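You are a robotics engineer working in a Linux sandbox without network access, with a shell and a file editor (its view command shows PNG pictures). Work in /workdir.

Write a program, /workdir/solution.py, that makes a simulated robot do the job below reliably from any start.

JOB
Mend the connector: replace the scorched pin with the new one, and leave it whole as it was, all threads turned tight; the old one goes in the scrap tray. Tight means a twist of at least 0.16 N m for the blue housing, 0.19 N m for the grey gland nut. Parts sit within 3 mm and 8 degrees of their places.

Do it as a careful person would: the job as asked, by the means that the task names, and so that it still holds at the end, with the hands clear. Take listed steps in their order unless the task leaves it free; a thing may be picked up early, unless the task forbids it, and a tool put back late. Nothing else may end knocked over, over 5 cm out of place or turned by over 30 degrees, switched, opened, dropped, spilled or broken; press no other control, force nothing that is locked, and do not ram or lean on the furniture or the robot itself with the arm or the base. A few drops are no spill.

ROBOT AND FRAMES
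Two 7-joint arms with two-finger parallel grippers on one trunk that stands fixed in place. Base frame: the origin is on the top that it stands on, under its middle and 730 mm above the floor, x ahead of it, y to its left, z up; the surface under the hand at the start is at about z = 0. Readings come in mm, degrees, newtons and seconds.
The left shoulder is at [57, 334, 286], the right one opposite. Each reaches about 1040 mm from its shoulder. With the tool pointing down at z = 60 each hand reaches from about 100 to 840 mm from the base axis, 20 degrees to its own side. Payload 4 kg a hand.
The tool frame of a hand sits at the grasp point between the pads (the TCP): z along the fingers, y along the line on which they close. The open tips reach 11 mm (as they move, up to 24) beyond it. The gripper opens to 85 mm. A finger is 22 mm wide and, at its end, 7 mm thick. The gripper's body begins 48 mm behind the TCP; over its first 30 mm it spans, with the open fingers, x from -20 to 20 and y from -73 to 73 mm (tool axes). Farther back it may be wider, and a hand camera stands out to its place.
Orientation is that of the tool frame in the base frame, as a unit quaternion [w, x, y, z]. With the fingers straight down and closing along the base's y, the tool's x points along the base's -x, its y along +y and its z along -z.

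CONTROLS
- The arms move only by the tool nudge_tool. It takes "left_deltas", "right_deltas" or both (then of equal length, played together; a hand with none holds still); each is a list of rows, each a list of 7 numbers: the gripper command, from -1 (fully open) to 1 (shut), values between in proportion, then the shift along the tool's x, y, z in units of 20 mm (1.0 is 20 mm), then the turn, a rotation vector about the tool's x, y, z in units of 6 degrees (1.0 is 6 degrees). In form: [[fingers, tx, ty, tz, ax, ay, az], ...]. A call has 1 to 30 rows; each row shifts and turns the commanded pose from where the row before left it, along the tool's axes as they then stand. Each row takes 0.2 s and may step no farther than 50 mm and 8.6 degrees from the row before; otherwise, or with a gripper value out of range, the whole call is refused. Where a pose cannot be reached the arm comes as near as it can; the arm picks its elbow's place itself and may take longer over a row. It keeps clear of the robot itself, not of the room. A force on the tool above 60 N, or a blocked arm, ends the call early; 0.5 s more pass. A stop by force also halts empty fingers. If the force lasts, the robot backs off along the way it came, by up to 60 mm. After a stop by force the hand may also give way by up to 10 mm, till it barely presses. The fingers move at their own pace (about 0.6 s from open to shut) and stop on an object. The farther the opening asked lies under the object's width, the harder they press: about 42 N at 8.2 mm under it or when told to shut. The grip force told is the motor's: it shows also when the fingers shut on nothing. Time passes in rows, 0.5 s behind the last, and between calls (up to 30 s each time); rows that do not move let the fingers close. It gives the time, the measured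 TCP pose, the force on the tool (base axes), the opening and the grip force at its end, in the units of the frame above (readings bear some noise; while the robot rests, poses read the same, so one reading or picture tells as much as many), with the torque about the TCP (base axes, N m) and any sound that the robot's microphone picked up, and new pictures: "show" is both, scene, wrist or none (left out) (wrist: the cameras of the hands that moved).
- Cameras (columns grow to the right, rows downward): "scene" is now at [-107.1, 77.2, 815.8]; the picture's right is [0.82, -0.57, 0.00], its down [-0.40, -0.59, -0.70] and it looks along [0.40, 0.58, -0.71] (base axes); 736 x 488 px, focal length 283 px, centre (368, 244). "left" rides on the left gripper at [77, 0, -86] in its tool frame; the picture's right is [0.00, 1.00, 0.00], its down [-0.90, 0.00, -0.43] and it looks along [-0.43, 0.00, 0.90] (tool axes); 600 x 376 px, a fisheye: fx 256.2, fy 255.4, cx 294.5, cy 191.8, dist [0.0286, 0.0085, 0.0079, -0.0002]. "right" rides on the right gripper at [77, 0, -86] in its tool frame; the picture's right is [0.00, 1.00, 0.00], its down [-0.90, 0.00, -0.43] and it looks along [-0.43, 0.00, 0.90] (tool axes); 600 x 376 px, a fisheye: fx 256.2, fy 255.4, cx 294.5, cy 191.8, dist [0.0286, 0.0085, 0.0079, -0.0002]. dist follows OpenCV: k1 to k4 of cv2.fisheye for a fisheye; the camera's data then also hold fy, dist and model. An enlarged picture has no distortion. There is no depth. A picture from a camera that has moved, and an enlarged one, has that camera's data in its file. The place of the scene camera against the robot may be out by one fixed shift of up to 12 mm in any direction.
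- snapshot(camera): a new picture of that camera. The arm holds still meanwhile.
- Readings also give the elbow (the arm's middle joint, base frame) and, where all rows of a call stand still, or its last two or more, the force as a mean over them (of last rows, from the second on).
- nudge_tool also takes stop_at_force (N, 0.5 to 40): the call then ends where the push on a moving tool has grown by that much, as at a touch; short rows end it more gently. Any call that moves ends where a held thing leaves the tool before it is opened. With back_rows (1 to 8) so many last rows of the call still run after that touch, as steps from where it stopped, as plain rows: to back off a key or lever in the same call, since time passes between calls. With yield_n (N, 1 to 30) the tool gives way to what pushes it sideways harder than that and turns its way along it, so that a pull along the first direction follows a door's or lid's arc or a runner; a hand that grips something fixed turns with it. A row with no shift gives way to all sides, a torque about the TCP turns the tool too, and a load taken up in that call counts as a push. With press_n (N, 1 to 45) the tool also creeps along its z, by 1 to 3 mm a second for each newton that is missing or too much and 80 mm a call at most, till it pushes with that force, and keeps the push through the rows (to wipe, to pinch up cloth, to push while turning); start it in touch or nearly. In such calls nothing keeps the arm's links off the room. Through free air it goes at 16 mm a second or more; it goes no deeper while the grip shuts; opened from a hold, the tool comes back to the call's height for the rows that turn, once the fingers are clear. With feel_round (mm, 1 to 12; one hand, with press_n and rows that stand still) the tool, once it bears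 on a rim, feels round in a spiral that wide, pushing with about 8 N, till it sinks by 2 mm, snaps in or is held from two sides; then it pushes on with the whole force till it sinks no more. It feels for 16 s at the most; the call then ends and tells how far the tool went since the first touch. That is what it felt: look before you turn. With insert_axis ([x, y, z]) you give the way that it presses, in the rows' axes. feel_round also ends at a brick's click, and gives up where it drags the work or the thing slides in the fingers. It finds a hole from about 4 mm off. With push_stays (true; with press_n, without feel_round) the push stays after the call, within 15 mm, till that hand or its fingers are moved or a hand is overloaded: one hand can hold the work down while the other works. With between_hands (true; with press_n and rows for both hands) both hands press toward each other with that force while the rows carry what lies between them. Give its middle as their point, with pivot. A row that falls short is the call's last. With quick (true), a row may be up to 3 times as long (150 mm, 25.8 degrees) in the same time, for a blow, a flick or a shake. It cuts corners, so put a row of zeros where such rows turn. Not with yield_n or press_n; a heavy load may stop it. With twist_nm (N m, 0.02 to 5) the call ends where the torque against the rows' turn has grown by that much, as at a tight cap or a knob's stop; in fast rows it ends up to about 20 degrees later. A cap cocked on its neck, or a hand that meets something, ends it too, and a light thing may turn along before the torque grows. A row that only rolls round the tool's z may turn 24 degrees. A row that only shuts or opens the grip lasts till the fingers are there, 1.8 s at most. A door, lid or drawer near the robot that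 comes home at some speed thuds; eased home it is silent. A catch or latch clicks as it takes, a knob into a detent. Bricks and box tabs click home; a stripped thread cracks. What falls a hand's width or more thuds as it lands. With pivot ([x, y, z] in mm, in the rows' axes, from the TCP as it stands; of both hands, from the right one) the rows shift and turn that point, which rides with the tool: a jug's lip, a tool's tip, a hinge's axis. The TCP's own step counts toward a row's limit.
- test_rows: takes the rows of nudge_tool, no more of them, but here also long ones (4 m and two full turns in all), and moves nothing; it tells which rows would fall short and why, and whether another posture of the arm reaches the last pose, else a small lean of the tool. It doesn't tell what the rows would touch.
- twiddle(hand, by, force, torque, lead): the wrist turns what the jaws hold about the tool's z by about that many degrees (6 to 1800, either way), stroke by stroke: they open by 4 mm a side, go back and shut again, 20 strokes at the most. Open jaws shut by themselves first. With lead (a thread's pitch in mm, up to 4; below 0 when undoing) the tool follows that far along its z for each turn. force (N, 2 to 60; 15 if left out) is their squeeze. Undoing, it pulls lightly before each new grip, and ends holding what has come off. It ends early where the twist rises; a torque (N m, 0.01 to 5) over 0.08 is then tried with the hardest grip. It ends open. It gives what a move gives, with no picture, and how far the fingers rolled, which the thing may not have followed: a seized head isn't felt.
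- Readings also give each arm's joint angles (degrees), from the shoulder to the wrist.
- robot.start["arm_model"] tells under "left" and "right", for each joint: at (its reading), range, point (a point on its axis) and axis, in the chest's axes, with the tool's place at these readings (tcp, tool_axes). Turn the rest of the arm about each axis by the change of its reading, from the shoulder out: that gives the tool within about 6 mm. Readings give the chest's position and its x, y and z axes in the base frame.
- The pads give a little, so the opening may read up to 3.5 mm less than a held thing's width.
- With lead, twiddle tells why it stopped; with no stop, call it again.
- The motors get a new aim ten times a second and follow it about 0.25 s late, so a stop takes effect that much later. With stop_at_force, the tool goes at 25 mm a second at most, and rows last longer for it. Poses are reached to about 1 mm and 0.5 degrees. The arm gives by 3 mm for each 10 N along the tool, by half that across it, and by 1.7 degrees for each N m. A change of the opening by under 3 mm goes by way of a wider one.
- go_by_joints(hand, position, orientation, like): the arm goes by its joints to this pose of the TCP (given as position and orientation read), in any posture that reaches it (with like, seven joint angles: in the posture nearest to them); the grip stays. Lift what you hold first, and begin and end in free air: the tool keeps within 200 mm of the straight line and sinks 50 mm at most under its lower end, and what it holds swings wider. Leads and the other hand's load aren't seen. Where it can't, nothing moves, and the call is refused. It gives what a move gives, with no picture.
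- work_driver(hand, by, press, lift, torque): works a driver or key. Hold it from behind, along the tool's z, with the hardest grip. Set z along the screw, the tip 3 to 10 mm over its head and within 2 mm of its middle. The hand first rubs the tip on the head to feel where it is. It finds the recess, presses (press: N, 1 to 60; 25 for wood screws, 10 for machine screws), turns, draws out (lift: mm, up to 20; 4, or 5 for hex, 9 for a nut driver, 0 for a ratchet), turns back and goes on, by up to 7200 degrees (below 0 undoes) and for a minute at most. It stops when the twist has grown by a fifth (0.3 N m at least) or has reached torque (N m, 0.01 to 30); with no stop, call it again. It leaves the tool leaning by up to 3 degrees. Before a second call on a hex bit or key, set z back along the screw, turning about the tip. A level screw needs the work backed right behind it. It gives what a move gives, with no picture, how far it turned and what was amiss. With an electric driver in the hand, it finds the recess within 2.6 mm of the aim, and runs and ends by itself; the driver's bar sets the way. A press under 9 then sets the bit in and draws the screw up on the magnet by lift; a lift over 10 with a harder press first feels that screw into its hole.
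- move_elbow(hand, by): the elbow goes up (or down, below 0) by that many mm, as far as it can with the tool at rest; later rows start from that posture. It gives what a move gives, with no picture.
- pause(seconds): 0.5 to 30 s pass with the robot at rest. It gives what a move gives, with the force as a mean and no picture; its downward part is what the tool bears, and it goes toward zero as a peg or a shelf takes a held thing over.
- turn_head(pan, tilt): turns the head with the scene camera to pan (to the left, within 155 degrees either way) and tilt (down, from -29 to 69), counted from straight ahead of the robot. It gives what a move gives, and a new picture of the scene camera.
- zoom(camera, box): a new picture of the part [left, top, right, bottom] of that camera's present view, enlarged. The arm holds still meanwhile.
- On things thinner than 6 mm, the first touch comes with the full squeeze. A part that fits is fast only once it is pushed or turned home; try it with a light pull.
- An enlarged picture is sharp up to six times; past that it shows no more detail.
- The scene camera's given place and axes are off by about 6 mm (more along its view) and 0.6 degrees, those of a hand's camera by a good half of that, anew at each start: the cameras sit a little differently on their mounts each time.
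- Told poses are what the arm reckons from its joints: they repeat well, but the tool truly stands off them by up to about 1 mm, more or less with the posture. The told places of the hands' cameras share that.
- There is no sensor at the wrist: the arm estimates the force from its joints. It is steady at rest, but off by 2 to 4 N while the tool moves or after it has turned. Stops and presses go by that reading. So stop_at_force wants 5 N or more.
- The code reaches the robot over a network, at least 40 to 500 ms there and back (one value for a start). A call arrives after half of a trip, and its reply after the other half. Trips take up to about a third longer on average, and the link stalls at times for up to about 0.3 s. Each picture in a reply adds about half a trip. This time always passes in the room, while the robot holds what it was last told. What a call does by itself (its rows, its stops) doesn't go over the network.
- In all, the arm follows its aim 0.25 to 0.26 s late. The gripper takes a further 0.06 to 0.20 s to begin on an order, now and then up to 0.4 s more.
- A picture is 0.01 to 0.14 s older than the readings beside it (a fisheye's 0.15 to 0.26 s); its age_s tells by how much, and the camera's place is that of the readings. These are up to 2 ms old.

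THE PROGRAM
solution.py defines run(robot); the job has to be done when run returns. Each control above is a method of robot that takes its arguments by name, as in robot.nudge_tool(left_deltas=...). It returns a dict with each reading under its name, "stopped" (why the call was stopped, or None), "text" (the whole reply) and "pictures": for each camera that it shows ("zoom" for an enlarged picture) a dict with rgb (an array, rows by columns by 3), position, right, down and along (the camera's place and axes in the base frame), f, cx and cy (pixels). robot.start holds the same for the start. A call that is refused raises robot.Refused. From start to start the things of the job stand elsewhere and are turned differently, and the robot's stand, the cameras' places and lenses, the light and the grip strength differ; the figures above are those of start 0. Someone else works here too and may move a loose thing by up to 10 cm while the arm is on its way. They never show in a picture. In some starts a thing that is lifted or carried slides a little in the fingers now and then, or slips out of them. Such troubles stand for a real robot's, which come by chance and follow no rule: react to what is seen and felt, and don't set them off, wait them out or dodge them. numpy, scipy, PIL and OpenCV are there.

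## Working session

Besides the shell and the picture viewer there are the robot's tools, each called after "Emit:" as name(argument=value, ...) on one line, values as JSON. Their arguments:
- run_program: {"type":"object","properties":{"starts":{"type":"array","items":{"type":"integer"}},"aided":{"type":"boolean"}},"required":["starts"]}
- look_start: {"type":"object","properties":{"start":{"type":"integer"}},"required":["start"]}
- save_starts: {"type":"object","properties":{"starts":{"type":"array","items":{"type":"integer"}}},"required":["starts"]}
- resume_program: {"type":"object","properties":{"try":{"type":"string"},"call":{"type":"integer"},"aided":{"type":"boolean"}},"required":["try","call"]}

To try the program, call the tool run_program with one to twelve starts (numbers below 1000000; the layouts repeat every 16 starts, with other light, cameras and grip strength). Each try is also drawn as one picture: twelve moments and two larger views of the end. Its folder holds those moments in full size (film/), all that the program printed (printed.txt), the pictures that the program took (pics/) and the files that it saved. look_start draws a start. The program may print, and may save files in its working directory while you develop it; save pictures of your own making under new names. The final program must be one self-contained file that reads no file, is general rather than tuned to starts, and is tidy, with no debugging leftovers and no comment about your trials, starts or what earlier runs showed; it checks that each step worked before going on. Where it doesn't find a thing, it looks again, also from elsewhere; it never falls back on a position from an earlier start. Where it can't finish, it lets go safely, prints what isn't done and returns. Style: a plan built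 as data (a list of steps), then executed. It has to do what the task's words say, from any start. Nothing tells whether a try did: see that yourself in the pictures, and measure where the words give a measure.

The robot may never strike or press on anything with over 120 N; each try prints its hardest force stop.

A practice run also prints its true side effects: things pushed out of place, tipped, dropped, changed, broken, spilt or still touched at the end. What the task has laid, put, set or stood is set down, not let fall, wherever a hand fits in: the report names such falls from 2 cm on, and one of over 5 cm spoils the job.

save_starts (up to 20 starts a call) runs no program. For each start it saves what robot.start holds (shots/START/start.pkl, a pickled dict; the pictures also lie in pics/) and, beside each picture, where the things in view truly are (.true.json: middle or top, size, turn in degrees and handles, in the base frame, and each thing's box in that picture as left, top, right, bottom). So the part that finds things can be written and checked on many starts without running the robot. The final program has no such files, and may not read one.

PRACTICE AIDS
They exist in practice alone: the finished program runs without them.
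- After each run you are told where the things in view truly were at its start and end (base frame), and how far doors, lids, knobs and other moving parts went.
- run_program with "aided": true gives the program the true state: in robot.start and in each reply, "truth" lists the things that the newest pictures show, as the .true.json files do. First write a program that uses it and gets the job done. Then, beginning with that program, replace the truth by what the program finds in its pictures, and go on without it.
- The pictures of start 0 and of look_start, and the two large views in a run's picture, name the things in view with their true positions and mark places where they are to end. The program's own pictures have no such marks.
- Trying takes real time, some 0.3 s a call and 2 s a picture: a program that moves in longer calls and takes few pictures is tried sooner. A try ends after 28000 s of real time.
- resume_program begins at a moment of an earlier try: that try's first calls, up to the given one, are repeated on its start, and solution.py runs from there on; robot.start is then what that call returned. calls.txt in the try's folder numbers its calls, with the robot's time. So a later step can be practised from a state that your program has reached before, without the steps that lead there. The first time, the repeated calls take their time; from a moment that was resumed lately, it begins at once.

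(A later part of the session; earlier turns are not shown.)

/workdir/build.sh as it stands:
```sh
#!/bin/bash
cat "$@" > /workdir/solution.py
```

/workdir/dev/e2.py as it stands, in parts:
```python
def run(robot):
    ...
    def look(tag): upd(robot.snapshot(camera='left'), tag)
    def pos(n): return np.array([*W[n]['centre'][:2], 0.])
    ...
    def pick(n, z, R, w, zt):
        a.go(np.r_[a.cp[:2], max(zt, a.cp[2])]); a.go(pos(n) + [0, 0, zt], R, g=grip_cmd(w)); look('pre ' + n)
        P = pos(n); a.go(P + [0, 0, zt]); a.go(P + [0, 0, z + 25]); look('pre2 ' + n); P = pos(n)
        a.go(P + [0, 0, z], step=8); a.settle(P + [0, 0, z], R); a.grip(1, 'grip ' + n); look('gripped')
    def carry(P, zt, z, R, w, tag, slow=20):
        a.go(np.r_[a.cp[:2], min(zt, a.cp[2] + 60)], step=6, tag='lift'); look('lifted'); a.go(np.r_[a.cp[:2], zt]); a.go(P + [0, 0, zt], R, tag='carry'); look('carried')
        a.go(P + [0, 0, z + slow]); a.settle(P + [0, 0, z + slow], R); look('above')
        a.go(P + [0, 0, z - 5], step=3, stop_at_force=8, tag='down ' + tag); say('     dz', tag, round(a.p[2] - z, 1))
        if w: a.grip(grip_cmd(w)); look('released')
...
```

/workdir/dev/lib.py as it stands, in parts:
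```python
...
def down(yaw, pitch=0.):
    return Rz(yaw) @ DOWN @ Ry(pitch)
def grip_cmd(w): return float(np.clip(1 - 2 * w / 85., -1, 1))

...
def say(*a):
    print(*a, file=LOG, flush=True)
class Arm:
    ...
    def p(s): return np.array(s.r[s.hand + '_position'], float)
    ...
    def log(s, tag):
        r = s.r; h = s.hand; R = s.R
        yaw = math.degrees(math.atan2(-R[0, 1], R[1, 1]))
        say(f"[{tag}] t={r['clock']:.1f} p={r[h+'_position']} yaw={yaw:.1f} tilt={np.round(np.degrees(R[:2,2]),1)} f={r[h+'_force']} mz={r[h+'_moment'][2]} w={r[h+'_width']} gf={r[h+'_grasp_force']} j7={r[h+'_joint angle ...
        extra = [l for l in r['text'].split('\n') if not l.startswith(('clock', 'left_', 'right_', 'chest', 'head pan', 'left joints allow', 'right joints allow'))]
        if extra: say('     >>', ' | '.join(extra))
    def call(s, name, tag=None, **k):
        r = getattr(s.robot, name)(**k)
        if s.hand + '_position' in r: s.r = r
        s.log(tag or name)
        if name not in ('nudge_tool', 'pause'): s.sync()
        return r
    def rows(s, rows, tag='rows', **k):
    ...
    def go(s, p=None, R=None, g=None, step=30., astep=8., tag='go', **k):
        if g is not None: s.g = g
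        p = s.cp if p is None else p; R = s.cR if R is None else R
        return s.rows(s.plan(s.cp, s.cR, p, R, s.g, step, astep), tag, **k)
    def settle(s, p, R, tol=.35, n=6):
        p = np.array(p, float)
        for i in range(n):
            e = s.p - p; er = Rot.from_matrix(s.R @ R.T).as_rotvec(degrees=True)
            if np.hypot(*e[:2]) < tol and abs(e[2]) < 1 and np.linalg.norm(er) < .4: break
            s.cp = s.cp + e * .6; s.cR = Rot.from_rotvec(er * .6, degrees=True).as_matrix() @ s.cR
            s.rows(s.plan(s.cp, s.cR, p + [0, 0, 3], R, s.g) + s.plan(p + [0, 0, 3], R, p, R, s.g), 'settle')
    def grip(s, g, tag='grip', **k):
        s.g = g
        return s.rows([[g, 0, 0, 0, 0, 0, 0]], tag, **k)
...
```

```bash
cd /workdir; cat > dev/scan.py <<'EOF'
import sys,re
for d in sys.argv[1:]:
    print('==',d)
    last={}
    for l in open(d+'/log.txt'):
        if 'left the tool' in l or 'heard' in l or 'EVENT' in l: print('  ',l.strip()[:150])
        m=re.match(r'   T (\S+) (.*?) \[(.*?)\] (\S+) (\S+) rel \[(.*?)\]',l)
        if m:
            tag,n=m.group(1),m.group(2); rel=[float(x) for x in m.group(6).split()]
            if tag in('pre','pre2','over','end'): print('   MOVED?',l.strip()[:150])
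            if tag in('lifted','carried','above','tray') and 'gland' not in n and 'clamp' not in n:
                if abs(rel[0])>1.8 or abs(rel[1])>1.8 or (int(m.group(5))>2 and tag!='tray') or (tag!='lifted' and n in last and abs(rel[2]-last[n][2])>1.5): print('   SLIDE?',l.strip()[:150])
                last[n]=rel
        m=re.match(r'     dz (\S+) (\S+)',l)
        if m and abs(float(m.group(2)))>1.3: print('  ',l.strip())
EOF
python3 dev/scan.py runs/013_start[024]
python3 - <<'EOF'
s=open('/workdir/dev/e2.py').read()
i=s.index("    def carry("); 
s=s[:i]+'''    class Lost(Exception): pass
    def held(n):
        if a.w < 3:
            a.call('pause', seconds=2); look('lost'); a.go(a.cp + [0, 0, 60], g=-1); look('lost')
            say('EVENT lost', n, W[n]['centre'], W[n]['tilt']); raise Lost()
    def carry(n, P, zt, z, R, w, slow=20):
        a.go(np.r_[a.cp[:2], zt], step=8, tag='lift'); held(n); look('lifted'); a.go(P + [0, 0, zt], R, step=20, tag='carry'); held(n)
        if zt - z > slow + 10: look('carried')
        a.go(P + [0, 0, z + slow]); held(n); a.settle(P + [0, 0, z + slow], R, .5, 3); held(n); look('above')
        a.go(P + [0, 0, z - 5], step=3, stop_at_force=8, tag='down ' + n); say('     dz', n.split()[-1], round(a.p[2] - z, 1)); held(n)
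        if w: a.grip(grip_cmd(w)); look('released')
    def turn(deg, dz, step=8., **k):
        n = int(math.ceil(abs(deg) / step))
        a.rows([[a.g, 0, 0, dz / n / 20, 0, 0, deg / n / 6]] * n, f'turn {deg}', **k)
    def job(n, zp, R0, w, zt, P, z, R, slow=20, **k):
        for i in range(3):
            try:
                if i or not k.get('have'): pick(n, zp if not i else W[n]['foot_top_z'][0] + k['h'], R0, w, zt)
                carry(n, P, zt, z, R, w, slow); return
            except Lost:
                if W[n]['tilt'] > 5: raise
    try:
        pick('blue housing', 124, R, 80, 200); a.grip(grip_cmd(68)); turn(130, 0, 20)
        for i in range(3):
            a.grip(1); turn(-260 if i < 2 else -240, -2.1, twist_nm=.5)
            if i < 2: a.grip(grip_cmd(68)); turn(260, 0, 20); a.settle(C + [0, 0, 124 + 2.1 * (i + 1)], a.cR, .5, 3)
        look('undone'); R3 = a.cR
        job('blue housing', 0, R3, 80, 195, C + U * 200 - V * 30, 68, R3, have=True, h=58)
        job('white liner' if 'white liner' in W else 'blue shroud', 112, R, 62, 150, C + U * 125 + V * 55, 39, R, h=29)
        job('red pin keeper' if 'red pin keeper' in W else 'blue shroud', 120, R2, 24, 145, C + U * 115 - V * 55, 52, R2, h=42)
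        S = C + 13 * np.array([math.cos(math.radians(75)), math.sin(math.radians(75)), 0])
        pick('scorched pin', 104, R2, 22, 140)
        a.go(S + [0, 0, 155], step=6); held('scorched pin'); look('lifted')
        T = pos('scrap tray') + [0, 0, 14]
        a.go(T + [0, 0, 150], down(-135)); held('scorched pin'); look('carried')
        T = pos('scrap tray') + [0, 0, 14]
        Rt = down(-225, 62)
        tip = T - V * 26 + [0, 0, 6]
        a.go(tip - Rt[:, 2] * 72 + [0, 0, 90], Rt); held('scorched pin')
        a.go(tip - Rt[:, 2] * 72, Rt, step=10); held('scorched pin'); look('tray')
        a.grip(grip_cmd(25)); a.go(a.cp + [0, 0, 90]); a.go(T + [0, 0, 150], R); look('released')
        job('new pin', 84, R2, 22, 155, S, 104, R2, 48, h=72)
        job('red pin keeper', 52, down(W['red pin keeper']['yaw'] + 30), 24, 145, C, 120, R2, h=42)
        job('white liner', 39, R, 62, 150, C, 112, R, h=29)
        job('blue housing', 68, R, 72, 195, C, 130, R, 62, h=58)
    except Lost: pass
    a.go(np.r_[a.cp[:2], 250]); look('end')
'''
s=s.replace("a.go(P + [0, 0, zt]); a.go(P + [0, 0, z + 25]); look('pre2 ' + n); P = pos(n)","a.go(P + [0, 0, zt]); a.go(P + [0, 0, z + 25]); look('pre2 ' + n)\n        if np.abs(pos(n) - P).max() > 3: a.go(P + [0, 0, zt]); P = pos(n); a.go(P + [0, 0, zt])").replace("a.settle(P + [0, 0, z], R); a.grip(1, 'grip ' + n); look('gripped')","a.settle(P + [0, 0, z], R, .5, 3); a.grip(1, 'grip ' + n)")
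open('/workdir/dev/e2.py','w').write(s)
EOF
./build.sh dev/lib.py dev/e2.py
```

```text
== runs/013_start0
   SLIDE? T carried blue housing [562.0, 740.0, 171.0] -135.0 1 rel [-0.8 -0.1 24.9]
   dz housing 5.1
== runs/013_start2
== runs/013_start4
   dz housing 1.7
```

Emit:
run_program(starts=[3,5,6,7,8,9,10,11,12,13,14,15], aided=true)

```text
start 3: the program ran to its end; ended at 250 s after 175 calls; force stops 0; side effects: none; picture: runs/016_start3/film.png
truly, at the start (base frame, mm): new pin middle [354.0, 424.0, 43.0], turned -135.0 degrees; black cord clamp middle [400.0, 548.0, 119.0], turned -135.0 degrees; blue shroud middle [399.0, 548.0, 49.0], turned -135.0 degrees; blue housing middle [400.0, 548.0, 105.0], turned -135.0 degrees; grey gland nut middle [400.0, 548.0, 143.0], turned -135.0 degrees; scrap top [251.0, 470.0, 14.0], turned -135.0 degrees; switch bar leaflet middle [513.0, -103.0, 133.0], turned -135.0 degrees; grey back box middle [346.0, 64.0, 13.0], turned -135.0 degrees; frame rest middle [410.0, 0.0, 5.0], turned -135.0 degrees; black grid middle [488.0, 78.0, 15.0], turned -135.0 degrees; steel holder middle [400.0, 548.0, 28.0], turned -135.0 degrees; black skirt ring middle [509.0, 431.0, 14.0], turned -135.0 degrees; white face plate middle [332.0, -78.0, 15.0], turned -135.0 degrees; brass lamp shell middle [460.0, 382.0, 13.0], turned -135.0 degrees; repair work board middle [400.0, 548.0, 20.0], turned -135.0 degrees; blue switch module middle [417.0, 332.0, 13.0], turned -135.0 degrees
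truly, at the end (base frame, mm): black cord clamp middle [400.0, 547.0, 119.0], turned -135.0 degrees; blue shroud middle [400.0, 548.0, 49.0], turned -135.0 degrees; blue housing middle [400.0, 548.0, 111.0], turned -91.0 degrees; grey gland nut middle [400.0, 548.0, 149.0], turned -91.0 degrees; scorched pin middle [251.0, 476.0, 19.0], turned -146.0 degrees; scrap top [251.0, 470.0, 14.0], turned -135.0 degrees; steel holder middle [400.0, 548.0, 28.0], turned -135.0 degrees; repair work board middle [400.0, 548.0, 20.0], turned -135.0 degrees; black skirt ring middle [509.0, 431.0, 14.0], turned -135.0 degrees; scrap tray middle [251.0, 470.0, 21.0], turned -135.0 degrees; brass lamp shell middle [460.0, 382.0, 13.0], turned -135.0 degrees; blue switch module middle [417.0, 332.0, 13.0], turned -135.0 degrees; black skirt ring middle [562.0, 378.0, 14.0], turned -135.0 degrees; switch bar leaflet middle [513.0, -103.0, 133.0], turned -135.0 degrees; brass lamp shell middle [513.0, 329.0, 13.0], turned -135.0 degrees; grey back box middle [346.0, 64.0, 13.0], turned -135.0 degrees

start 5: the program ran to its end; ended at 249 s after 178 calls; force stops 0; side effects: none; picture: runs/016_start5/film.png
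truly, at the start (base frame, mm): new pin middle [354.0, 424.0, 43.0], turned -135.0 degrees; black cord clamp middle [400.0, 548.0, 119.0], turned -135.0 degrees; blue shroud middle [399.0, 548.0, 49.0], turned -135.0 degrees; blue housing middle [400.0, 548.0, 105.0], turned -135.0 degrees; grey gland nut middle [400.0, 548.0, 143.0], turned -135.0 degrees; scrap top [251.0, 470.0, 14.0], turned -135.0 degrees; switch bar leaflet middle [513.0, -103.0, 133.0], turned -135.0 degrees; grey back box middle [346.0, 64.0, 13.0], turned -135.0 degrees; frame rest middle [410.0, 0.0, 5.0], turned -135.0 degrees; white face plate middle [332.0, -78.0, 15.0], turned -135.0 degrees; black grid middle [488.0, 78.0, 15.0], turned -135.0 degrees; steel holder middle [400.0, 548.0, 28.0], turned -135.0 degrees; cream dimmer knob middle [247.0, -71.0, 8.0], turned -135.0 degrees; repair work board middle [400.0, 548.0, 20.0], turned -135.0 degrees; red rocker middle [209.0, -32.0, 6.0], turned -135.0 degrees; black skirt ring middle [509.0, 431.0, 14.0], turned -135.0 degrees
truly, at the end (base frame, mm): black cord clamp middle [400.0, 548.0, 119.0], turned -135.0 degrees; blue shroud middle [400.0, 548.0, 49.0], turned -135.0 degrees; blue housing middle [400.0, 548.0, 111.0], turned -95.0 degrees; grey gland nut middle [400.0, 548.0, 149.0], turned -95.0 degrees; scorched pin middle [248.0, 472.0, 19.0], turned 52.0 degrees; scrap top [251.0, 470.0, 14.0], turned -135.0 degrees; steel holder middle [400.0, 548.0, 28.0], turned -135.0 degrees; repair work board middle [400.0, 548.0, 20.0], turned -135.0 degrees; switch bar leaflet middle [513.0, -103.0, 133.0], turned -135.0 degrees; black skirt ring middle [509.0, 431.0, 14.0], turned -135.0 degrees; grey back box middle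 [346.0, 64.0, 13.0], turned -135.0 degrees; frame rest middle [410.0, 0.0, 5.0], turned -135.0 degrees; white face plate middle [332.0, -78.0, 15.0], turned -135.0 degrees; scrap tray middle [251.0, 470.0, 21.0], turned -135.0 degrees; brass lamp shell middle [460.0, 382.0, 13.0], turned -135.0 degrees; black grid middle [488.0, 78.0, 15.0], turned -135.0 degrees

start 6: the program ran to its end; ended at 318 s after 187 calls; force stops 0; side effects: none; picture: runs/016_start6/film.png
truly, at the start (base frame, mm): new pin middle [354.0, 424.0, 43.0], turned -135.0 degrees; black cord clamp middle [400.0, 548.0, 119.0], turned -135.0 degrees; blue shroud middle [399.0, 548.0, 49.0], turned -135.0 degrees; blue housing middle [400.0, 548.0, 105.0], turned -135.0 degrees; grey gland nut middle [400.0, 548.0, 143.0], turned -135.0 degrees; scrap top [251.0, 470.0, 14.0], turned -135.0 degrees; grey back box middle [346.0, 64.0, 13.0], turned -135.0 degrees; switch bar leaflet middle [513.0, -103.0, 133.0], turned -135.0 degrees; frame rest middle [410.0, 0.0, 5.0], turned -135.0 degrees; black grid middle [488.0, 78.0, 15.0], turned -135.0 degrees; white face plate middle [332.0, -78.0, 15.0], turned -135.0 degrees; red switch module middle [481.0, 184.0, 13.0], turned -135.0 degrees; cream dimmer knob middle [247.0, -71.0, 8.0], turned -135.0 degrees; steel holder middle [400.0, 548.0, 28.0], turned -135.0 degrees; grey dimmer module middle [428.0, 237.0, 14.0], turned -135.0 degrees; red rocker middle [209.0, -32.0, 6.0], turned -135.0 degrees
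truly, at the end (base frame, mm): black cord clamp middle [400.0, 547.0, 119.0], turned -138.0 degrees; blue shroud middle [399.0, 548.0, 49.0], turned -135.0 degrees; blue housing middle [400.0, 548.0, 111.0], turned -96.0 degrees; grey gland nut middle [400.0, 548.0, 149.0], turned -96.0 degrees; scorched pin middle [247.0, 472.0, 19.0], turned 52.0 degrees; scrap top [251.0, 470.0, 14.0], turned -135.0 degrees; steel holder middle [400.0, 548.0, 28.0], turned -135.0 degrees; repair work board middle [400.0, 548.0, 20.0], turned -135.0 degrees; grey back box middle [346.0, 64.0, 13.0], turned -135.0 degrees; black skirt ring middle [509.0, 431.0, 14.0], turned -135.0 degrees; switch bar leaflet middle [513.0, -103.0, 133.0], turned -135.0 degrees; scrap tray middle [251.0, 470.0, 21.0], turned -135.0 degrees; frame rest middle [410.0, 0.0, 5.0], turned -135.0 degrees; black grid middle [488.0, 78.0, 15.0], turned -135.0 degrees; brass lamp shell middle [460.0, 382.0, 13.0], turned -135.0 degrees; white face plate middle [332.0, -78.0, 15.0], turned -135.0 degrees

start 7: the program crashed; ended at 127 s after 85 calls; force stops 11, the hardest at 102 N; side effects: sp housing is still touched; sp nut is still touched; picture: runs/016_start7/film.png
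truly, at the start (base frame, mm): new pin middle [354.0, 424.0, 43.0], turned -135.0 degrees; black cord clamp middle [400.0, 548.0, 119.0], turned -135.0 degrees; blue shroud middle [399.0, 548.0, 49.0], turned -135.0 degrees; blue housing middle [400.0, 548.0, 105.0], turned -135.0 degrees; grey gland nut middle [400.0, 548.0, 143.0], turned -135.0 degrees; scrap top [251.0, 470.0, 14.0], turned -135.0 degrees; grey back box middle [346.0, 64.0, 13.0], turned -135.0 degrees; frame rest middle [410.0, 0.0, 5.0], turned -135.0 degrees; switch bar leaflet middle [513.0, -103.0, 133.0], turned -135.0 degrees; black grid middle [488.0, 78.0, 15.0], turned -135.0 degrees; steel holder middle [400.0, 548.0, 28.0], turned -135.0 degrees; white face plate middle [332.0, -78.0, 15.0], turned -135.0 degrees; black skirt ring middle [509.0, 431.0, 14.0], turned -135.0 degrees; repair work board middle [400.0, 548.0, 20.0], turned -135.0 degrees; red switch module middle [481.0, 184.0, 13.0], turned -135.0 degrees; brass lamp shell middle [460.0, 382.0, 13.0], turned -135.0 degrees
truly, at the end (base frame, mm): new pin middle [354.0, 424.0, 43.0], turned -135.0 degrees; blue shroud middle [522.0, 588.0, 35.0], turned -109.0 degrees; blue housing middle [523.0, 588.0, 96.0], turned 118.0 degrees; grey gland nut middle [524.0, 588.0, 134.0], turned 118.0 degrees; scrap top [252.0, 470.0, 14.0], turned -135.0 degrees; steel holder middle [399.0, 548.0, 28.0], turned -135.0 degrees; repair work board middle [400.0, 548.0, 20.0], turned -135.0 degrees; black skirt ring middle [509.0, 431.0, 14.0], turned -135.0 degrees; wooden lamp base middle [690.0, 541.0, 17.0], turned -135.0 degrees; black skirt ring middle [562.0, 378.0, 14.0], turned -135.0 degrees; brass lamp shell middle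 [460.0, 382.0, 13.0], turned -135.0 degrees; grey back box middle [346.0, 64.0, 13.0], turned -135.0 degrees; frame rest middle [410.0, 0.0, 5.0], turned -135.0 degrees; switch bar leaflet middle [513.0, -103.0, 133.0], turned -135.0 degrees; brass lamp shell middle [513.0, 329.0, 13.0], turned -135.0 degrees; black grid middle [488.0, 78.0, 15.0], turned -135.0 degrees
Traceback (most recent call last):
  File "solution.py", line 186, in run
    pick('scorched pin', 104, R2, 22, 140)
    ~~~~^^^^^^^^^^^^^^^^^^^^^^^^^^^^^^^^^^
  File "solution.py", line 151, in pick
    a.go(np.r_[a.cp[:2], max(zt, a.cp[2])]); a.go(pos(n) + [0, 0, zt], R, g=grip_cmd(w)); look('pre ' + n)
                                                  ~~~^^^
  File "solution.py", line 145, in pos
    def pos(n): return np.array([*W[n]['centre'][:2], 0.])
                                  ~^^^
KeyError: 'scorched pin'

start 8: the program ran to its end; ended at 262 s after 184 calls; force stops 0; side effects: none; picture: runs/016_start8/film.png
truly, at the start (base frame, mm): new pin middle [354.0, 424.0, 43.0], turned -135.0 degrees; black cord clamp middle [400.0, 548.0, 119.0], turned -135.0 degrees; blue shroud middle [399.0, 548.0, 49.0], turned -135.0 degrees; blue housing middle [400.0, 548.0, 105.0], turned -135.0 degrees; grey gland nut middle [400.0, 548.0, 143.0], turned -135.0 degrees; scrap top [251.0, 470.0, 14.0], turned -135.0 degrees; switch bar leaflet middle [513.0, -103.0, 133.0], turned -135.0 degrees; grey back box middle [346.0, 64.0, 13.0], turned -135.0 degrees; frame rest middle [410.0, 0.0, 5.0], turned -135.0 degrees; white face plate middle [332.0, -78.0, 15.0], turned -135.0 degrees; black grid middle [488.0, 78.0, 15.0], turned -135.0 degrees; cream dimmer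 knob middle [247.0, -71.0, 8.0], turned -135.0 degrees; steel holder middle [400.0, 548.0, 28.0], turned -135.0 degrees; red rocker middle [209.0, -32.0, 6.0], turned -135.0 degrees; repair work board middle [400.0, 548.0, 20.0], turned -135.0 degrees; red switch module middle [481.0, 184.0, 13.0], turned -135.0 degrees
truly, at the end (base frame, mm): black cord clamp middle [401.0, 548.0, 119.0], turned -135.0 degrees; blue shroud middle [400.0, 548.0, 49.0], turned -135.0 degrees; blue housing middle [400.0, 548.0, 111.0], turned -95.0 degrees; grey gland nut middle [400.0, 548.0, 149.0], turned -95.0 degrees; scorched pin middle [252.0, 475.0, 19.0], turned -147.0 degrees; scrap top [251.0, 470.0, 14.0], turned -135.0 degrees; steel holder middle [400.0, 548.0, 28.0], turned -135.0 degrees; repair work board middle [400.0, 548.0, 20.0], turned -135.0 degrees; switch bar leaflet middle [513.0, -103.0, 133.0], turned -135.0 degrees; grey back box middle [346.0, 64.0, 13.0], turned -135.0 degrees; black skirt ring middle [509.0, 431.0, 14.0], turned -135.0 degrees; frame rest middle [410.0, 0.0, 5.0], turned -135.0 degrees; scrap tray middle [251.0, 470.0, 21.0], turned -135.0 degrees; white face plate middle [332.0, -78.0, 15.0], turned -135.0 degrees; black grid middle [488.0, 78.0, 15.0], turned -135.0 degrees; brass lamp shell middle [460.0, 382.0, 13.0], turned -135.0 degrees

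start 9: the program ran to its end; ended at 273 s after 180 calls; force stops 0; side effects: none; picture: runs/016_start9/film.png
truly, at the start (base frame, mm): new pin middle [354.0, 424.0, 43.0], turned -135.0 degrees; black cord clamp middle [400.0, 548.0, 119.0], turned -135.0 degrees; blue shroud middle [399.0, 548.0, 49.0], turned -135.0 degrees; blue housing middle [400.0, 548.0, 105.0], turned -135.0 degrees; grey gland nut middle [400.0, 548.0, 143.0], turned -135.0 degrees; scrap top [259.0, 457.0, 14.0], turned 0.0 degrees; switch bar leaflet middle [513.0, -103.0, 133.0], turned -135.0 degrees; grey back box middle [346.0, 64.0, 13.0], turned -135.0 degrees; frame rest middle [410.0, 0.0, 5.0], turned -135.0 degrees; black grid middle [488.0, 78.0, 15.0], turned -135.0 degrees; white face plate middle [332.0, -78.0, 15.0], turned -135.0 degrees; cream dimmer knob middle [247.0, -71.0, 8.0], turned -135.0 degrees; red switch module middle [481.0, 184.0, 13.0], turned -135.0 degrees; steel holder middle [400.0, 548.0, 28.0], turned -135.0 degrees; red rocker middle [209.0, -32.0, 6.0], turned -135.0 degrees; black skirt ring middle [509.0, 431.0, 14.0], turned -135.0 degrees
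truly, at the end (base frame, mm): black cord clamp middle [400.0, 549.0, 119.0], turned -135.0 degrees; blue shroud middle [400.0, 548.0, 49.0], turned -135.0 degrees; blue housing middle [400.0, 548.0, 111.0], turned -94.0 degrees; grey gland nut middle [400.0, 548.0, 149.0], turned -94.0 degrees; scorched pin middle [255.0, 461.0, 19.0], turned 49.0 degrees; scrap top [259.0, 457.0, 14.0], turned 0.0 degrees; steel holder middle [400.0, 548.0, 28.0], turned -135.0 degrees; repair work board middle [400.0, 548.0, 20.0], turned -135.0 degrees; black skirt ring middle [509.0, 431.0, 14.0], turned -135.0 degrees; scrap tray middle [259.0, 457.0, 21.0], turned 0.0 degrees; switch bar leaflet middle [513.0, -103.0, 133.0], turned -135.0 degrees; brass lamp shell middle [460.0, 382.0, 13.0], turned -135.0 degrees; grey back box middle [346.0, 64.0, 13.0], turned -135.0 degrees; frame rest middle [410.0, 0.0, 5.0], turned -135.0 degrees; black grid middle [488.0, 78.0, 15.0], turned -135.0 degrees; white face plate middle [332.0, -78.0, 15.0], turned -135.0 degrees

start 10: the program ran to its end; ended at 265 s after 180 calls; force stops 0; side effects: none; picture: runs/016_start10/film.png
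truly, at the start (base frame, mm): new pin middle [354.0, 424.0, 43.0], turned -135.0 degrees; black cord clamp middle [400.0, 548.0, 119.0], turned -135.0 degrees; blue shroud middle [399.0, 548.0, 49.0], turned -135.0 degrees; blue housing middle [400.0, 548.0, 105.0], turned -135.0 degrees; grey gland nut middle [400.0, 548.0, 143.0], turned -135.0 degrees; scrap top [251.0, 470.0, 14.0], turned -135.0 degrees; switch bar leaflet middle [513.0, -103.0, 133.0], turned -135.0 degrees; grey back box middle [346.0, 64.0, 13.0], turned -135.0 degrees; frame rest middle [410.0, 0.0, 5.0], turned -135.0 degrees; white face plate middle [332.0, -78.0, 15.0], turned -135.0 degrees; black grid middle [488.0, 78.0, 15.0], turned -135.0 degrees; cream dimmer knob middle [247.0, -71.0, 8.0], turned -135.0 degrees; black skirt ring middle [509.0, 431.0, 14.0], turned -135.0 degrees; steel holder middle [400.0, 548.0, 28.0], turned -135.0 degrees; brass lamp shell middle [460.0, 382.0, 13.0], turned -135.0 degrees; red rocker middle [209.0, -32.0, 6.0], turned -135.0 degrees
truly, at the end (base frame, mm): black cord clamp middle [401.0, 548.0, 119.0], turned -135.0 degrees; blue shroud middle [399.0, 548.0, 49.0], turned -135.0 degrees; blue housing middle [400.0, 548.0, 111.0], turned -95.0 degrees; grey gland nut middle [400.0, 548.0, 149.0], turned -95.0 degrees; scorched pin middle [248.0, 473.0, 19.0], turned 53.0 degrees; scrap top [251.0, 470.0, 14.0], turned -135.0 degrees; steel holder middle [400.0, 548.0, 28.0], turned -135.0 degrees; repair work board middle [400.0, 548.0, 20.0], turned -135.0 degrees; black skirt ring middle [509.0, 431.0, 14.0], turned -135.0 degrees; scrap tray middle [251.0, 470.0, 21.0], turned -135.0 degrees; brass lamp shell middle [460.0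, 382.0, 13.0], turned -135.0 degrees; switch bar leaflet middle [513.0, -103.0, 133.0], turned -135.0 degrees; blue switch module middle [417.0, 332.0, 13.0], turned -135.0 degrees; black skirt ring middle [562.0, 378.0, 14.0], turned -135.0 degrees; grey back box middle [346.0, 64.0, 13.0], turned -135.0 degrees; frame rest middle [410.0, 0.0, 5.0], turned -135.0 degrees

start 11: the program ran to its end; ended at 238 s after 172 calls; force stops 0; side effects: none; picture: runs/016_start11/film.png
truly, at the start (base frame, mm): new pin middle [354.0, 424.0, 43.0], turned -135.0 degrees; black cord clamp middle [400.0, 548.0, 119.0], turned -135.0 degrees; blue shroud middle [399.0, 548.0, 49.0], turned -135.0 degrees; blue housing middle [400.0, 548.0, 105.0], turned -135.0 degrees; grey gland nut middle [400.0, 548.0, 143.0], turned -135.0 degrees; scrap top [251.0, 470.0, 14.0], turned -135.0 degrees; switch bar leaflet middle [513.0, -103.0, 133.0], turned -135.0 degrees; grey back box middle [346.0, 64.0, 13.0], turned -135.0 degrees; frame rest middle [410.0, 0.0, 5.0], turned -135.0 degrees; white face plate middle [332.0, -78.0, 15.0], turned -135.0 degrees; black grid middle [488.0, 78.0, 15.0], turned -135.0 degrees; steel holder middle [400.0, 548.0, 28.0], turned -135.0 degrees; repair work board middle [400.0, 548.0, 20.0], turned -135.0 degrees; cream dimmer knob middle [247.0, -71.0, 8.0], turned -135.0 degrees; scrap tray middle [251.0, 470.0, 21.0], turned -135.0 degrees; red switch module middle [481.0, 184.0, 13.0], turned -135.0 degrees
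truly, at the end (base frame, mm): black cord clamp middle [400.0, 548.0, 119.0], turned -136.0 degrees; blue shroud middle [399.0, 548.0, 49.0], turned -135.0 degrees; blue housing middle [400.0, 548.0, 111.0], turned -95.0 degrees; grey gland nut middle [400.0, 548.0, 149.0], turned -95.0 degrees; scorched pin middle [249.0, 472.0, 19.0], turned 54.0 degrees; scrap top [251.0, 470.0, 14.0], turned -135.0 degrees; steel holder middle [400.0, 548.0, 28.0], turned -135.0 degrees; repair work board middle [400.0, 548.0, 20.0], turned -135.0 degrees; switch bar leaflet middle [513.0, -103.0, 133.0], turned -135.0 degrees; grey back box middle [346.0, 64.0, 13.0], turned -135.0 degrees; black skirt ring middle [509.0, 431.0, 14.0], turned -135.0 degrees; frame rest middle [410.0, 0.0, 5.0], turned -135.0 degrees; scrap tray middle [251.0, 470.0, 21.0], turned -135.0 degrees; white face plate middle [332.0, -78.0, 15.0], turned -135.0 degrees; black grid middle [488.0, 78.0, 15.0], turned -135.0 degrees; brass lamp shell middle [460.0, 382.0, 13.0], turned -135.0 degrees

start 12: the program crashed; ended at 187 s after 137 calls; force stops 0; side effects: none; picture: runs/016_start12/film.png
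truly, at the start (base frame, mm): new pin middle [354.0, 424.0, 43.0], turned -135.0 degrees; black cord clamp middle [400.0, 548.0, 119.0], turned -135.0 degrees; blue shroud middle [399.0, 548.0, 49.0], turned -135.0 degrees; blue housing middle [400.0, 548.0, 105.0], turned -135.0 degrees; grey gland nut middle [400.0, 548.0, 143.0], turned -135.0 degrees; scrap top [251.0, 470.0, 14.0], turned -135.0 degrees; switch bar leaflet middle [513.0, -103.0, 133.0], turned -135.0 degrees; grey back box middle [346.0, 64.0, 13.0], turned -135.0 degrees; frame rest middle [410.0, 0.0, 5.0], turned -135.0 degrees; white face plate middle [332.0, -78.0, 15.0], turned -135.0 degrees; black grid middle [488.0, 78.0, 15.0], turned -135.0 degrees; steel holder middle [400.0, 548.0, 28.0], turned -135.0 degrees; black skirt ring middle [509.0, 431.0, 14.0], turned -135.0 degrees; cream dimmer knob middle [247.0, -71.0, 8.0], turned -135.0 degrees; repair work board middle [400.0, 548.0, 20.0], turned -135.0 degrees; brass lamp shell middle [460.0, 382.0, 13.0], turned -135.0 degrees
truly, at the end (base frame, mm): new pin middle [354.0, 424.0, 43.0], turned -135.0 degrees; blue shroud middle [537.0, 623.0, 37.0], turned 156.0 degrees; blue housing middle [502.0, 571.0, 39.0], turned -44.0 degrees; grey gland nut middle [481.0, 540.0, 41.0], turned -44.0 degrees; scrap top [251.0, 470.0, 14.0], turned -135.0 degrees; steel holder middle [398.0, 547.0, 28.0], turned -135.0 degrees; repair work board middle [400.0, 548.0, 20.0], turned -135.0 degrees; black skirt ring middle [509.0, 431.0, 14.0], turned -135.0 degrees; scrap tray middle [251.0, 470.0, 21.0], turned -135.0 degrees; brass lamp shell middle [460.0, 382.0, 13.0], turned -135.0 degrees; blue switch module middle [417.0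, 332.0, 13.0], turned -135.0 degrees; black skirt ring middle [562.0, 378.0, 14.0], turned -135.0 degrees; brass lamp shell middle [513.0, 329.0, 13.0], turned -135.0 degrees; white outlet module middle [375.0, 290.0, 11.0], turned -135.0 degrees; switch bar leaflet middle [513.0, -103.0, 133.0], turned -135.0 degrees; black pilot module middle [470.0, 279.0, 14.0], turned -135.0 degrees
Traceback (most recent call last):
  File "solution.py", line 186, in run
    pick('scorched pin', 104, R2, 22, 140)
    ~~~~^^^^^^^^^^^^^^^^^^^^^^^^^^^^^^^^^^
  File "solution.py", line 151, in pick
    a.go(np.r_[a.cp[:2], max(zt, a.cp[2])]); a.go(pos(n) + [0, 0, zt], R, g=grip_cmd(w)); look('pre ' + n)
                                                  ~~~^^^
  File "solution.py", line 145, in pos
    def pos(n): return np.array([*W[n]['centre'][:2], 0.])
                                  ~^^^
KeyError: 'scorched pin'

start 13: the program ran to its end; ended at 249 s after 184 calls; force stops 0; side effects: sp housing on the floor; sp nut on the floor; sp holder was pushed out of place; sp worn was dropped, not set down; picture: runs/016_start13/film.png
truly, at the start (base frame, mm): new pin middle [354.0, 424.0, 43.0], turned -135.0 degrees; black cord clamp middle [400.0, 548.0, 119.0], turned -135.0 degrees; blue shroud middle [399.0, 548.0, 49.0], turned -135.0 degrees; blue housing middle [400.0, 548.0, 105.0], turned -135.0 degrees; grey gland nut middle [400.0, 548.0, 143.0], turned -135.0 degrees; scrap top [258.0, 445.0, 14.0], turned 47.0 degrees; switch bar leaflet middle [513.0, -103.0, 133.0], turned -135.0 degrees; grey back box middle [346.0, 64.0, 13.0], turned -135.0 degrees; frame rest middle [410.0, 0.0, 5.0], turned -135.0 degrees; black grid middle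 [488.0, 78.0, 15.0], turned -135.0 degrees; white face plate middle [332.0, -78.0, 15.0], turned -135.0 degrees; cream dimmer knob middle [247.0, -71.0, 8.0], turned -135.0 degrees; red switch module middle [481.0, 184.0, 13.0], turned -135.0 degrees; red rocker middle [209.0, -32.0, 6.0], turned -135.0 degrees; grey dimmer module middle [428.0, 237.0, 14.0], turned -135.0 degrees; orange lens middle [205.0, -113.0, 7.0], turned -135.0 degrees
truly, at the end (base frame, mm): new pin middle [414.0, 582.0, 15.0], turned 161.0 degrees; blue pin middle [423.0, 467.0, 63.0], turned -98.0 degrees; green pin middle [446.0, 470.0, 63.0], turned -114.0 degrees; red pin keeper middle [345.0, 568.0, 24.0], turned -130.0 degrees; white liner middle [589.0, 776.0, 21.0], turned 77.0 degrees; black cord clamp middle [484.0, 552.0, 20.0], turned 67.0 degrees; blue shroud middle [434.0, 475.0, 49.0], turned -114.0 degrees; scorched pin middle [210.0, 459.0, 30.0], turned -69.0 degrees; scrap top [260.0, 441.0, 14.0], turned 48.0 degrees; steel holder middle [434.0, 475.0, 28.0], turned -114.0 degrees; repair work board middle [401.0, 545.0, 20.0], turned -135.0 degrees; switch bar leaflet middle [513.0, -103.0, 133.0], turned -135.0 degrees; grey back box middle [346.0, 64.0, 13.0], turned -135.0 degrees; black skirt ring middle [509.0, 431.0, 14.0], turned -135.0 degrees; frame rest middle [410.0, 0.0, 5.0], turned -135.0 degrees; scrap tray middle [260.0, 441.0, 21.0], turned 48.0 degrees

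start 14: the program ran to its end; ended at 240 s after 173 calls; force stops 0; side effects: none; picture: runs/016_start14/film.png
truly, at the start (base frame, mm): new pin middle [389.0, 460.0, 43.0], turned -135.0 degrees; blue shroud middle [435.0, 584.0, 49.0], turned -135.0 degrees; blue housing middle [435.0, 583.0, 105.0], turned -135.0 degrees; grey gland nut middle [435.0, 583.0, 143.0], turned -135.0 degrees; scrap top [286.0, 506.0, 14.0], turned -135.0 degrees; switch bar leaflet middle [549.0, -68.0, 133.0], turned -135.0 degrees; white face plate middle [368.0, -42.0, 15.0], turned -135.0 degrees; grey back box middle [382.0, 99.0, 13.0], turned -135.0 degrees; frame rest middle [445.0, 35.0, 5.0], turned -135.0 degrees; cream dimmer knob middle [283.0, -35.0, 8.0], turned -135.0 degrees; red rocker middle [244.0, 4.0, 6.0], turned -135.0 degrees; orange lens middle [240.0, -78.0, 7.0], turned -135.0 degrees; black grid middle [523.0, 113.0, 15.0], turned -135.0 degrees; blue rocker middle [202.0, -39.0, 6.0], turned -135.0 degrees; blue terminal strip middle [173.0, 18.0, 8.0], turned -135.0 degrees; red terminal strip middle [138.0, 53.0, 8.0], turned -135.0 degrees
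truly, at the end (base frame, mm): black cord clamp middle [435.0, 583.0, 119.0], turned -135.0 degrees; blue shroud middle [435.0, 584.0, 49.0], turned -135.0 degrees; blue housing middle [435.0, 583.0, 111.0], turned -94.0 degrees; grey gland nut middle [435.0, 583.0, 149.0], turned -94.0 degrees; scorched pin middle [283.0, 510.0, 19.0], turned 54.0 degrees; scrap top [287.0, 506.0, 14.0], turned -135.0 degrees; steel holder middle [435.0, 583.0, 28.0], turned -135.0 degrees; repair work board middle [435.0, 583.0, 20.0], turned -135.0 degrees; switch bar leaflet middle [549.0, -68.0, 133.0], turned -135.0 degrees; white face plate middle [368.0, -42.0, 15.0], turned -135.0 degrees; black skirt ring middle [544.0, 467.0, 14.0], turned -135.0 degrees; scrap tray middle [287.0, 506.0, 21.0], turned -135.0 degrees; grey back box middle [382.0, 99.0, 13.0], turned -135.0 degrees; frame rest middle [445.0, 35.0, 5.0], turned -135.0 degrees; cream dimmer knob middle [283.0, -35.0, 8.0], turned -135.0 degrees; brass lamp shell middle [495.0, 417.0, 13.0], turned -135.0 degrees

start 15: the program ran to its end; ended at 261 s after 179 calls; force stops 0; side effects: none; picture: runs/016_start15/film.png
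truly, at the start (base frame, mm): new pin middle [354.0, 424.0, 43.0], turned -135.0 degrees; black cord clamp middle [400.0, 548.0, 119.0], turned -135.0 degrees; blue shroud middle [399.0, 548.0, 49.0], turned -135.0 degrees; blue housing middle [400.0, 548.0, 105.0], turned -135.0 degrees; grey gland nut middle [400.0, 548.0, 143.0], turned -135.0 degrees; scrap top [251.0, 470.0, 14.0], turned -135.0 degrees; switch bar leaflet middle [513.0, -103.0, 133.0], turned -135.0 degrees; grey back box middle [346.0, 64.0, 13.0], turned -135.0 degrees; frame rest middle [410.0, 0.0, 5.0], turned -135.0 degrees; white face plate middle [332.0, -78.0, 15.0], turned -135.0 degrees; black grid middle [488.0, 78.0, 15.0], turned -135.0 degrees; steel holder middle [400.0, 548.0, 28.0], turned -135.0 degrees; cream dimmer knob middle [247.0, -71.0, 8.0], turned -135.0 degrees; repair work board middle [400.0, 548.0, 20.0], turned -135.0 degrees; red rocker middle [209.0, -32.0, 6.0], turned -135.0 degrees; red switch module middle [481.0, 184.0, 13.0], turned -135.0 degrees
truly, at the end (base frame, mm): black cord clamp middle [400.0, 547.0, 119.0], turned -142.0 degrees; blue shroud middle [399.0, 548.0, 49.0], turned -135.0 degrees; blue housing middle [400.0, 548.0, 111.0], turned -100.0 degrees; grey gland nut middle [400.0, 548.0, 149.0], turned -100.0 degrees; scorched pin middle [249.0, 474.0, 19.0], turned 66.0 degrees; scrap top [251.0, 470.0, 14.0], turned -135.0 degrees; steel holder middle [400.0, 548.0, 28.0], turned -135.0 degrees; repair work board middle [400.0, 548.0, 20.0], turned -135.0 degrees; switch bar leaflet middle [513.0, -103.0, 133.0], turned -135.0 degrees; grey back box middle [346.0, 64.0, 13.0], turned -135.0 degrees; black skirt ring middle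 [509.0, 431.0, 14.0], turned -135.0 degrees; frame rest middle [410.0, 0.0, 5.0], turned -135.0 degrees; scrap tray middle [251.0, 470.0, 21.0], turned -135.0 degrees; white face plate middle [332.0, -78.0, 15.0], turned -135.0 degrees; black grid middle [488.0, 78.0, 15.0], turned -135.0 degrees; brass lamp shell middle [460.0, 382.0, 13.0], turned -135.0 degrees
```

```bash
cd /workdir; python3 dev/scan.py runs/016_*
```

```text
== runs/016_start10
== runs/016_start11
   SLIDE? T carried blue pin [387.0, 544.0, 63.0] -131.0 0 rel [147.7  44.9 101.4]
== runs/016_start12
   SLIDE? T lifted blue housing [399.0, 552.0, 113.0] -109.0 5 rel [ 2.9  3.7 84.2]
   >> stopped in row 2 (left hand): the held thing left the tool; the commanded pose is now the measured one
   EVENT lost blue housing [400.0, 548.0, 111.0] 0
   >> heard: pop
   SLIDE? T above blue shroud [565.0, 670.0, 35.0] -129.0 0 rel [ 1.4 -1.1 61.7]
   SLIDE? T above blue housing [565.0, 670.0, 97.0] -100.0 0 rel [ 1.  -0.4 -0.3]
   dz housing 28.8
   >> heard: thud
   MOVED? T pre white liner blue shroud [537.0, 623.0, 37.0] 156.0 87 rel [148.3  45.9 111.3]
   MOVED? T pre white liner blue housing [502.0, 571.0, 39.0] -44.0 87 rel [ 86.8  57.7 109.4]
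   MOVED? T pre white liner grey gland nut [481.0, 540.0, 41.0] -44.0 87 rel [ 50.   64.6 107.4]
   EVENT lost white liner [400.0, 550.0, 98.0] 0
   EVENT lost white liner [400.0, 550.0, 98.0] 0
   EVENT lost white liner [400.0, 550.0, 98.0] 0
   EVENT lost red pin keeper [400.0, 548.0, 92.0] 0
   EVENT lost red pin keeper [400.0, 548.0, 92.0] 0
   EVENT lost red pin keeper [400.0, 548.0, 92.0] 0
== runs/016_start13
   SLIDE? T carried blue pin [387.0, 544.0, 63.0] -132.0 0 rel [161.6  20.3 101.3]
   SLIDE? T carried scorched pin [261.0, 446.0, 123.0] -166.0 7 rel [ 3.2  0.6 41.2]
   SLIDE? T tray scorched pin [266.0, 451.0, 120.0] 170.0 26 rel [ 3.8 -0.4 41. ]
   SLIDE? T lifted new pin [360.0, 421.0, 115.0] -135.0 3 rel [-9.   1.1 39.6]
   SLIDE? T lifted blue pin [423.0, 467.0, 63.0] -98.0 0 rel [49.5 56.3 87.8]
   SLIDE? T lifted green pin [446.0, 470.0, 63.0] -114.0 0 rel [57.  78.2 86.5]
   SLIDE? T lifted red pin keeper [522.0, 587.0, 24.0] -134.0 0 rel [187.5 131.1 120.8]
   SLIDE? T lifted white liner [452.0, 672.0, 25.0] -134.0 0 rel [256.7  45.5 123.5]
   SLIDE? T lifted blue shroud [434.0, 475.0, 49.0] -114.0 0 rel [ 59.7  66.2 101.2]
   SLIDE? T lifted blue housing [566.0, 665.0, 49.0] -95.0 0 rel [272.3 157.1  93.1]
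   SLIDE? T lifted scorched pin [210.0, 459.0, 30.0] -69.0 124 rel [  -0.7 -148.6  133. ]
   SLIDE? T lifted steel holder [434.0, 475.0, 28.0] -114.0 0 rel [ 60.   67.4 122.1]
   SLIDE? T lifted scrap tray [260.0, 441.0, 21.0] 48.0 0 rel [ -8.1 -95.5 139.1]
   SLIDE? T above new pin [402.0, 553.0, 112.0] -138.0 0 rel [-8.6  0.9 40. ]
   dz pin -4.3
   MOVED? T pre red pin keeper new pin [414.0, 582.0, 15.0] 161.0 86 rel [ -31.2 -102.9  130.7]
   dz keeper -5.2
   dz liner -5.6
   MOVED? T pre blue housing white liner [589.0, 776.0, 21.0] 77.0 90 rel [ 94.9 -63.6 172.8]
   dz housing -4.3
   >> heard: thud, thud, thud
   MOVED? T end red pin keeper [345.0, 568.0, 24.0] -130.0 0 rel [-24.4 -52.9 226.5]
   MOVED? T end blue housing [146.0, 135.0, -700.0] 140.0 101 rel [-468.4  114.2  951.9]
   MOVED? T end grey gland nut [150.0, 172.0, -707.0] 140.0 101 rel [-439.4   90.9  958.8]
== runs/016_start14
== runs/016_start15
   SLIDE? T carried blue housing [563.0, 667.0, 172.0] -100.0 0 rel [-0.6 -0.5 24. ]
   dz housing 4.9
   SLIDE? T carried blue pin [387.0, 544.0, 63.0] -127.0 0 rel [149.2  44.6 102. ]
== runs/016_start3
   SLIDE? T carried blue housing [564.0, 667.0, 176.0] -95.0 0 rel [-2.  -0.2 19.9]
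   SLIDE? T carried blue pin [388.0, 544.0, 63.0] -130.0 0 rel [149.2  45.1 101. ]
== runs/016_start5
   SLIDE? T carried blue pin [387.0, 544.0, 63.0] -131.0 0 rel [149.1  43.3 101.2]
== runs/016_start6
   MOVED? T pre2 red pin keeper red pin keeper [501.0, 682.0, 24.0] -132.0 0 rel [ 83.9 -42.7  53.9]
   SLIDE? T lifted blue housing [567.0, 666.0, 49.0] -96.0 0 rel [ 1.  68.6 97.2]
== runs/016_start7
   >> heard: pop
   SLIDE? T above blue shroud [564.0, 670.0, 35.0] -135.0 0 rel [-1.4  0.4 60.1]
   SLIDE? T above blue housing [564.0, 670.0, 96.0] 95.0 0 rel [-1.2  0.  -0.9]
   dz housing 27.2
   SLIDE? T above blue shroud [454.0, 675.0, 35.0] -135.0 0 rel [-3.4  0.  60. ]
   SLIDE? T above blue housing [454.0, 675.0, 96.0] 90.0 0 rel [-2.5 -0.1 -1. ]
   dz shroud 56.0
   MOVED? T pre blue shroud blue shroud [454.0, 673.0, 35.0] -110.0 0 rel [ -3.2   0.5 109.7]
   MOVED? T pre blue shroud blue housing [454.0, 674.0, 96.0] 116.0 0 rel [-2.1  0.1 48.7]
   MOVED? T pre blue shroud grey gland nut [454.0, 674.0, 134.0] 116.0 0 rel [-2.1  0.  10.7]
   MOVED? T pre2 blue shroud blue housing [453.0, 672.0, 96.0] 116.0 0 rel [-2.3 -0.2 48.5]
   MOVED? T pre2 blue shroud grey gland nut [453.0, 672.0, 134.0] 116.0 0 rel [-2.1 -0.2 10.5]
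   SLIDE? T lifted blue housing [455.0, 671.0, 97.0] 118.0 0 rel [-3.1  0.7 46.8]
   SLIDE? T carried blue shroud [519.0, 587.0, 36.0] -109.0 1 rel [ -4.2  -0.4 107.7]
   SLIDE? T carried blue housing [520.0, 588.0, 97.0] 118.0 1 rel [-2.9  0.3 46.7]
   SLIDE? T above blue shroud [522.0, 588.0, 35.0] -109.0 1 rel [ -5.1   0.2 107.8]
   SLIDE? T above blue housing [523.0, 588.0, 96.0] 118.0 1 rel [-3.7  0.3 46.8]
   dz shroud 90.8
== runs/016_start8
   SLIDE? T carried blue pin [387.0, 544.0, 63.0] -131.0 0 rel [149.6  44.5 100.9]
== runs/016_start9
   SLIDE? T above blue housing [561.0, 670.0, 69.0] -95.0 0 rel [ 2.   0.1 19.5]
   SLIDE? T carried scorched pin [260.0, 458.0, 123.0] -177.0 4 rel [ 0.9  0.  40.6]
```

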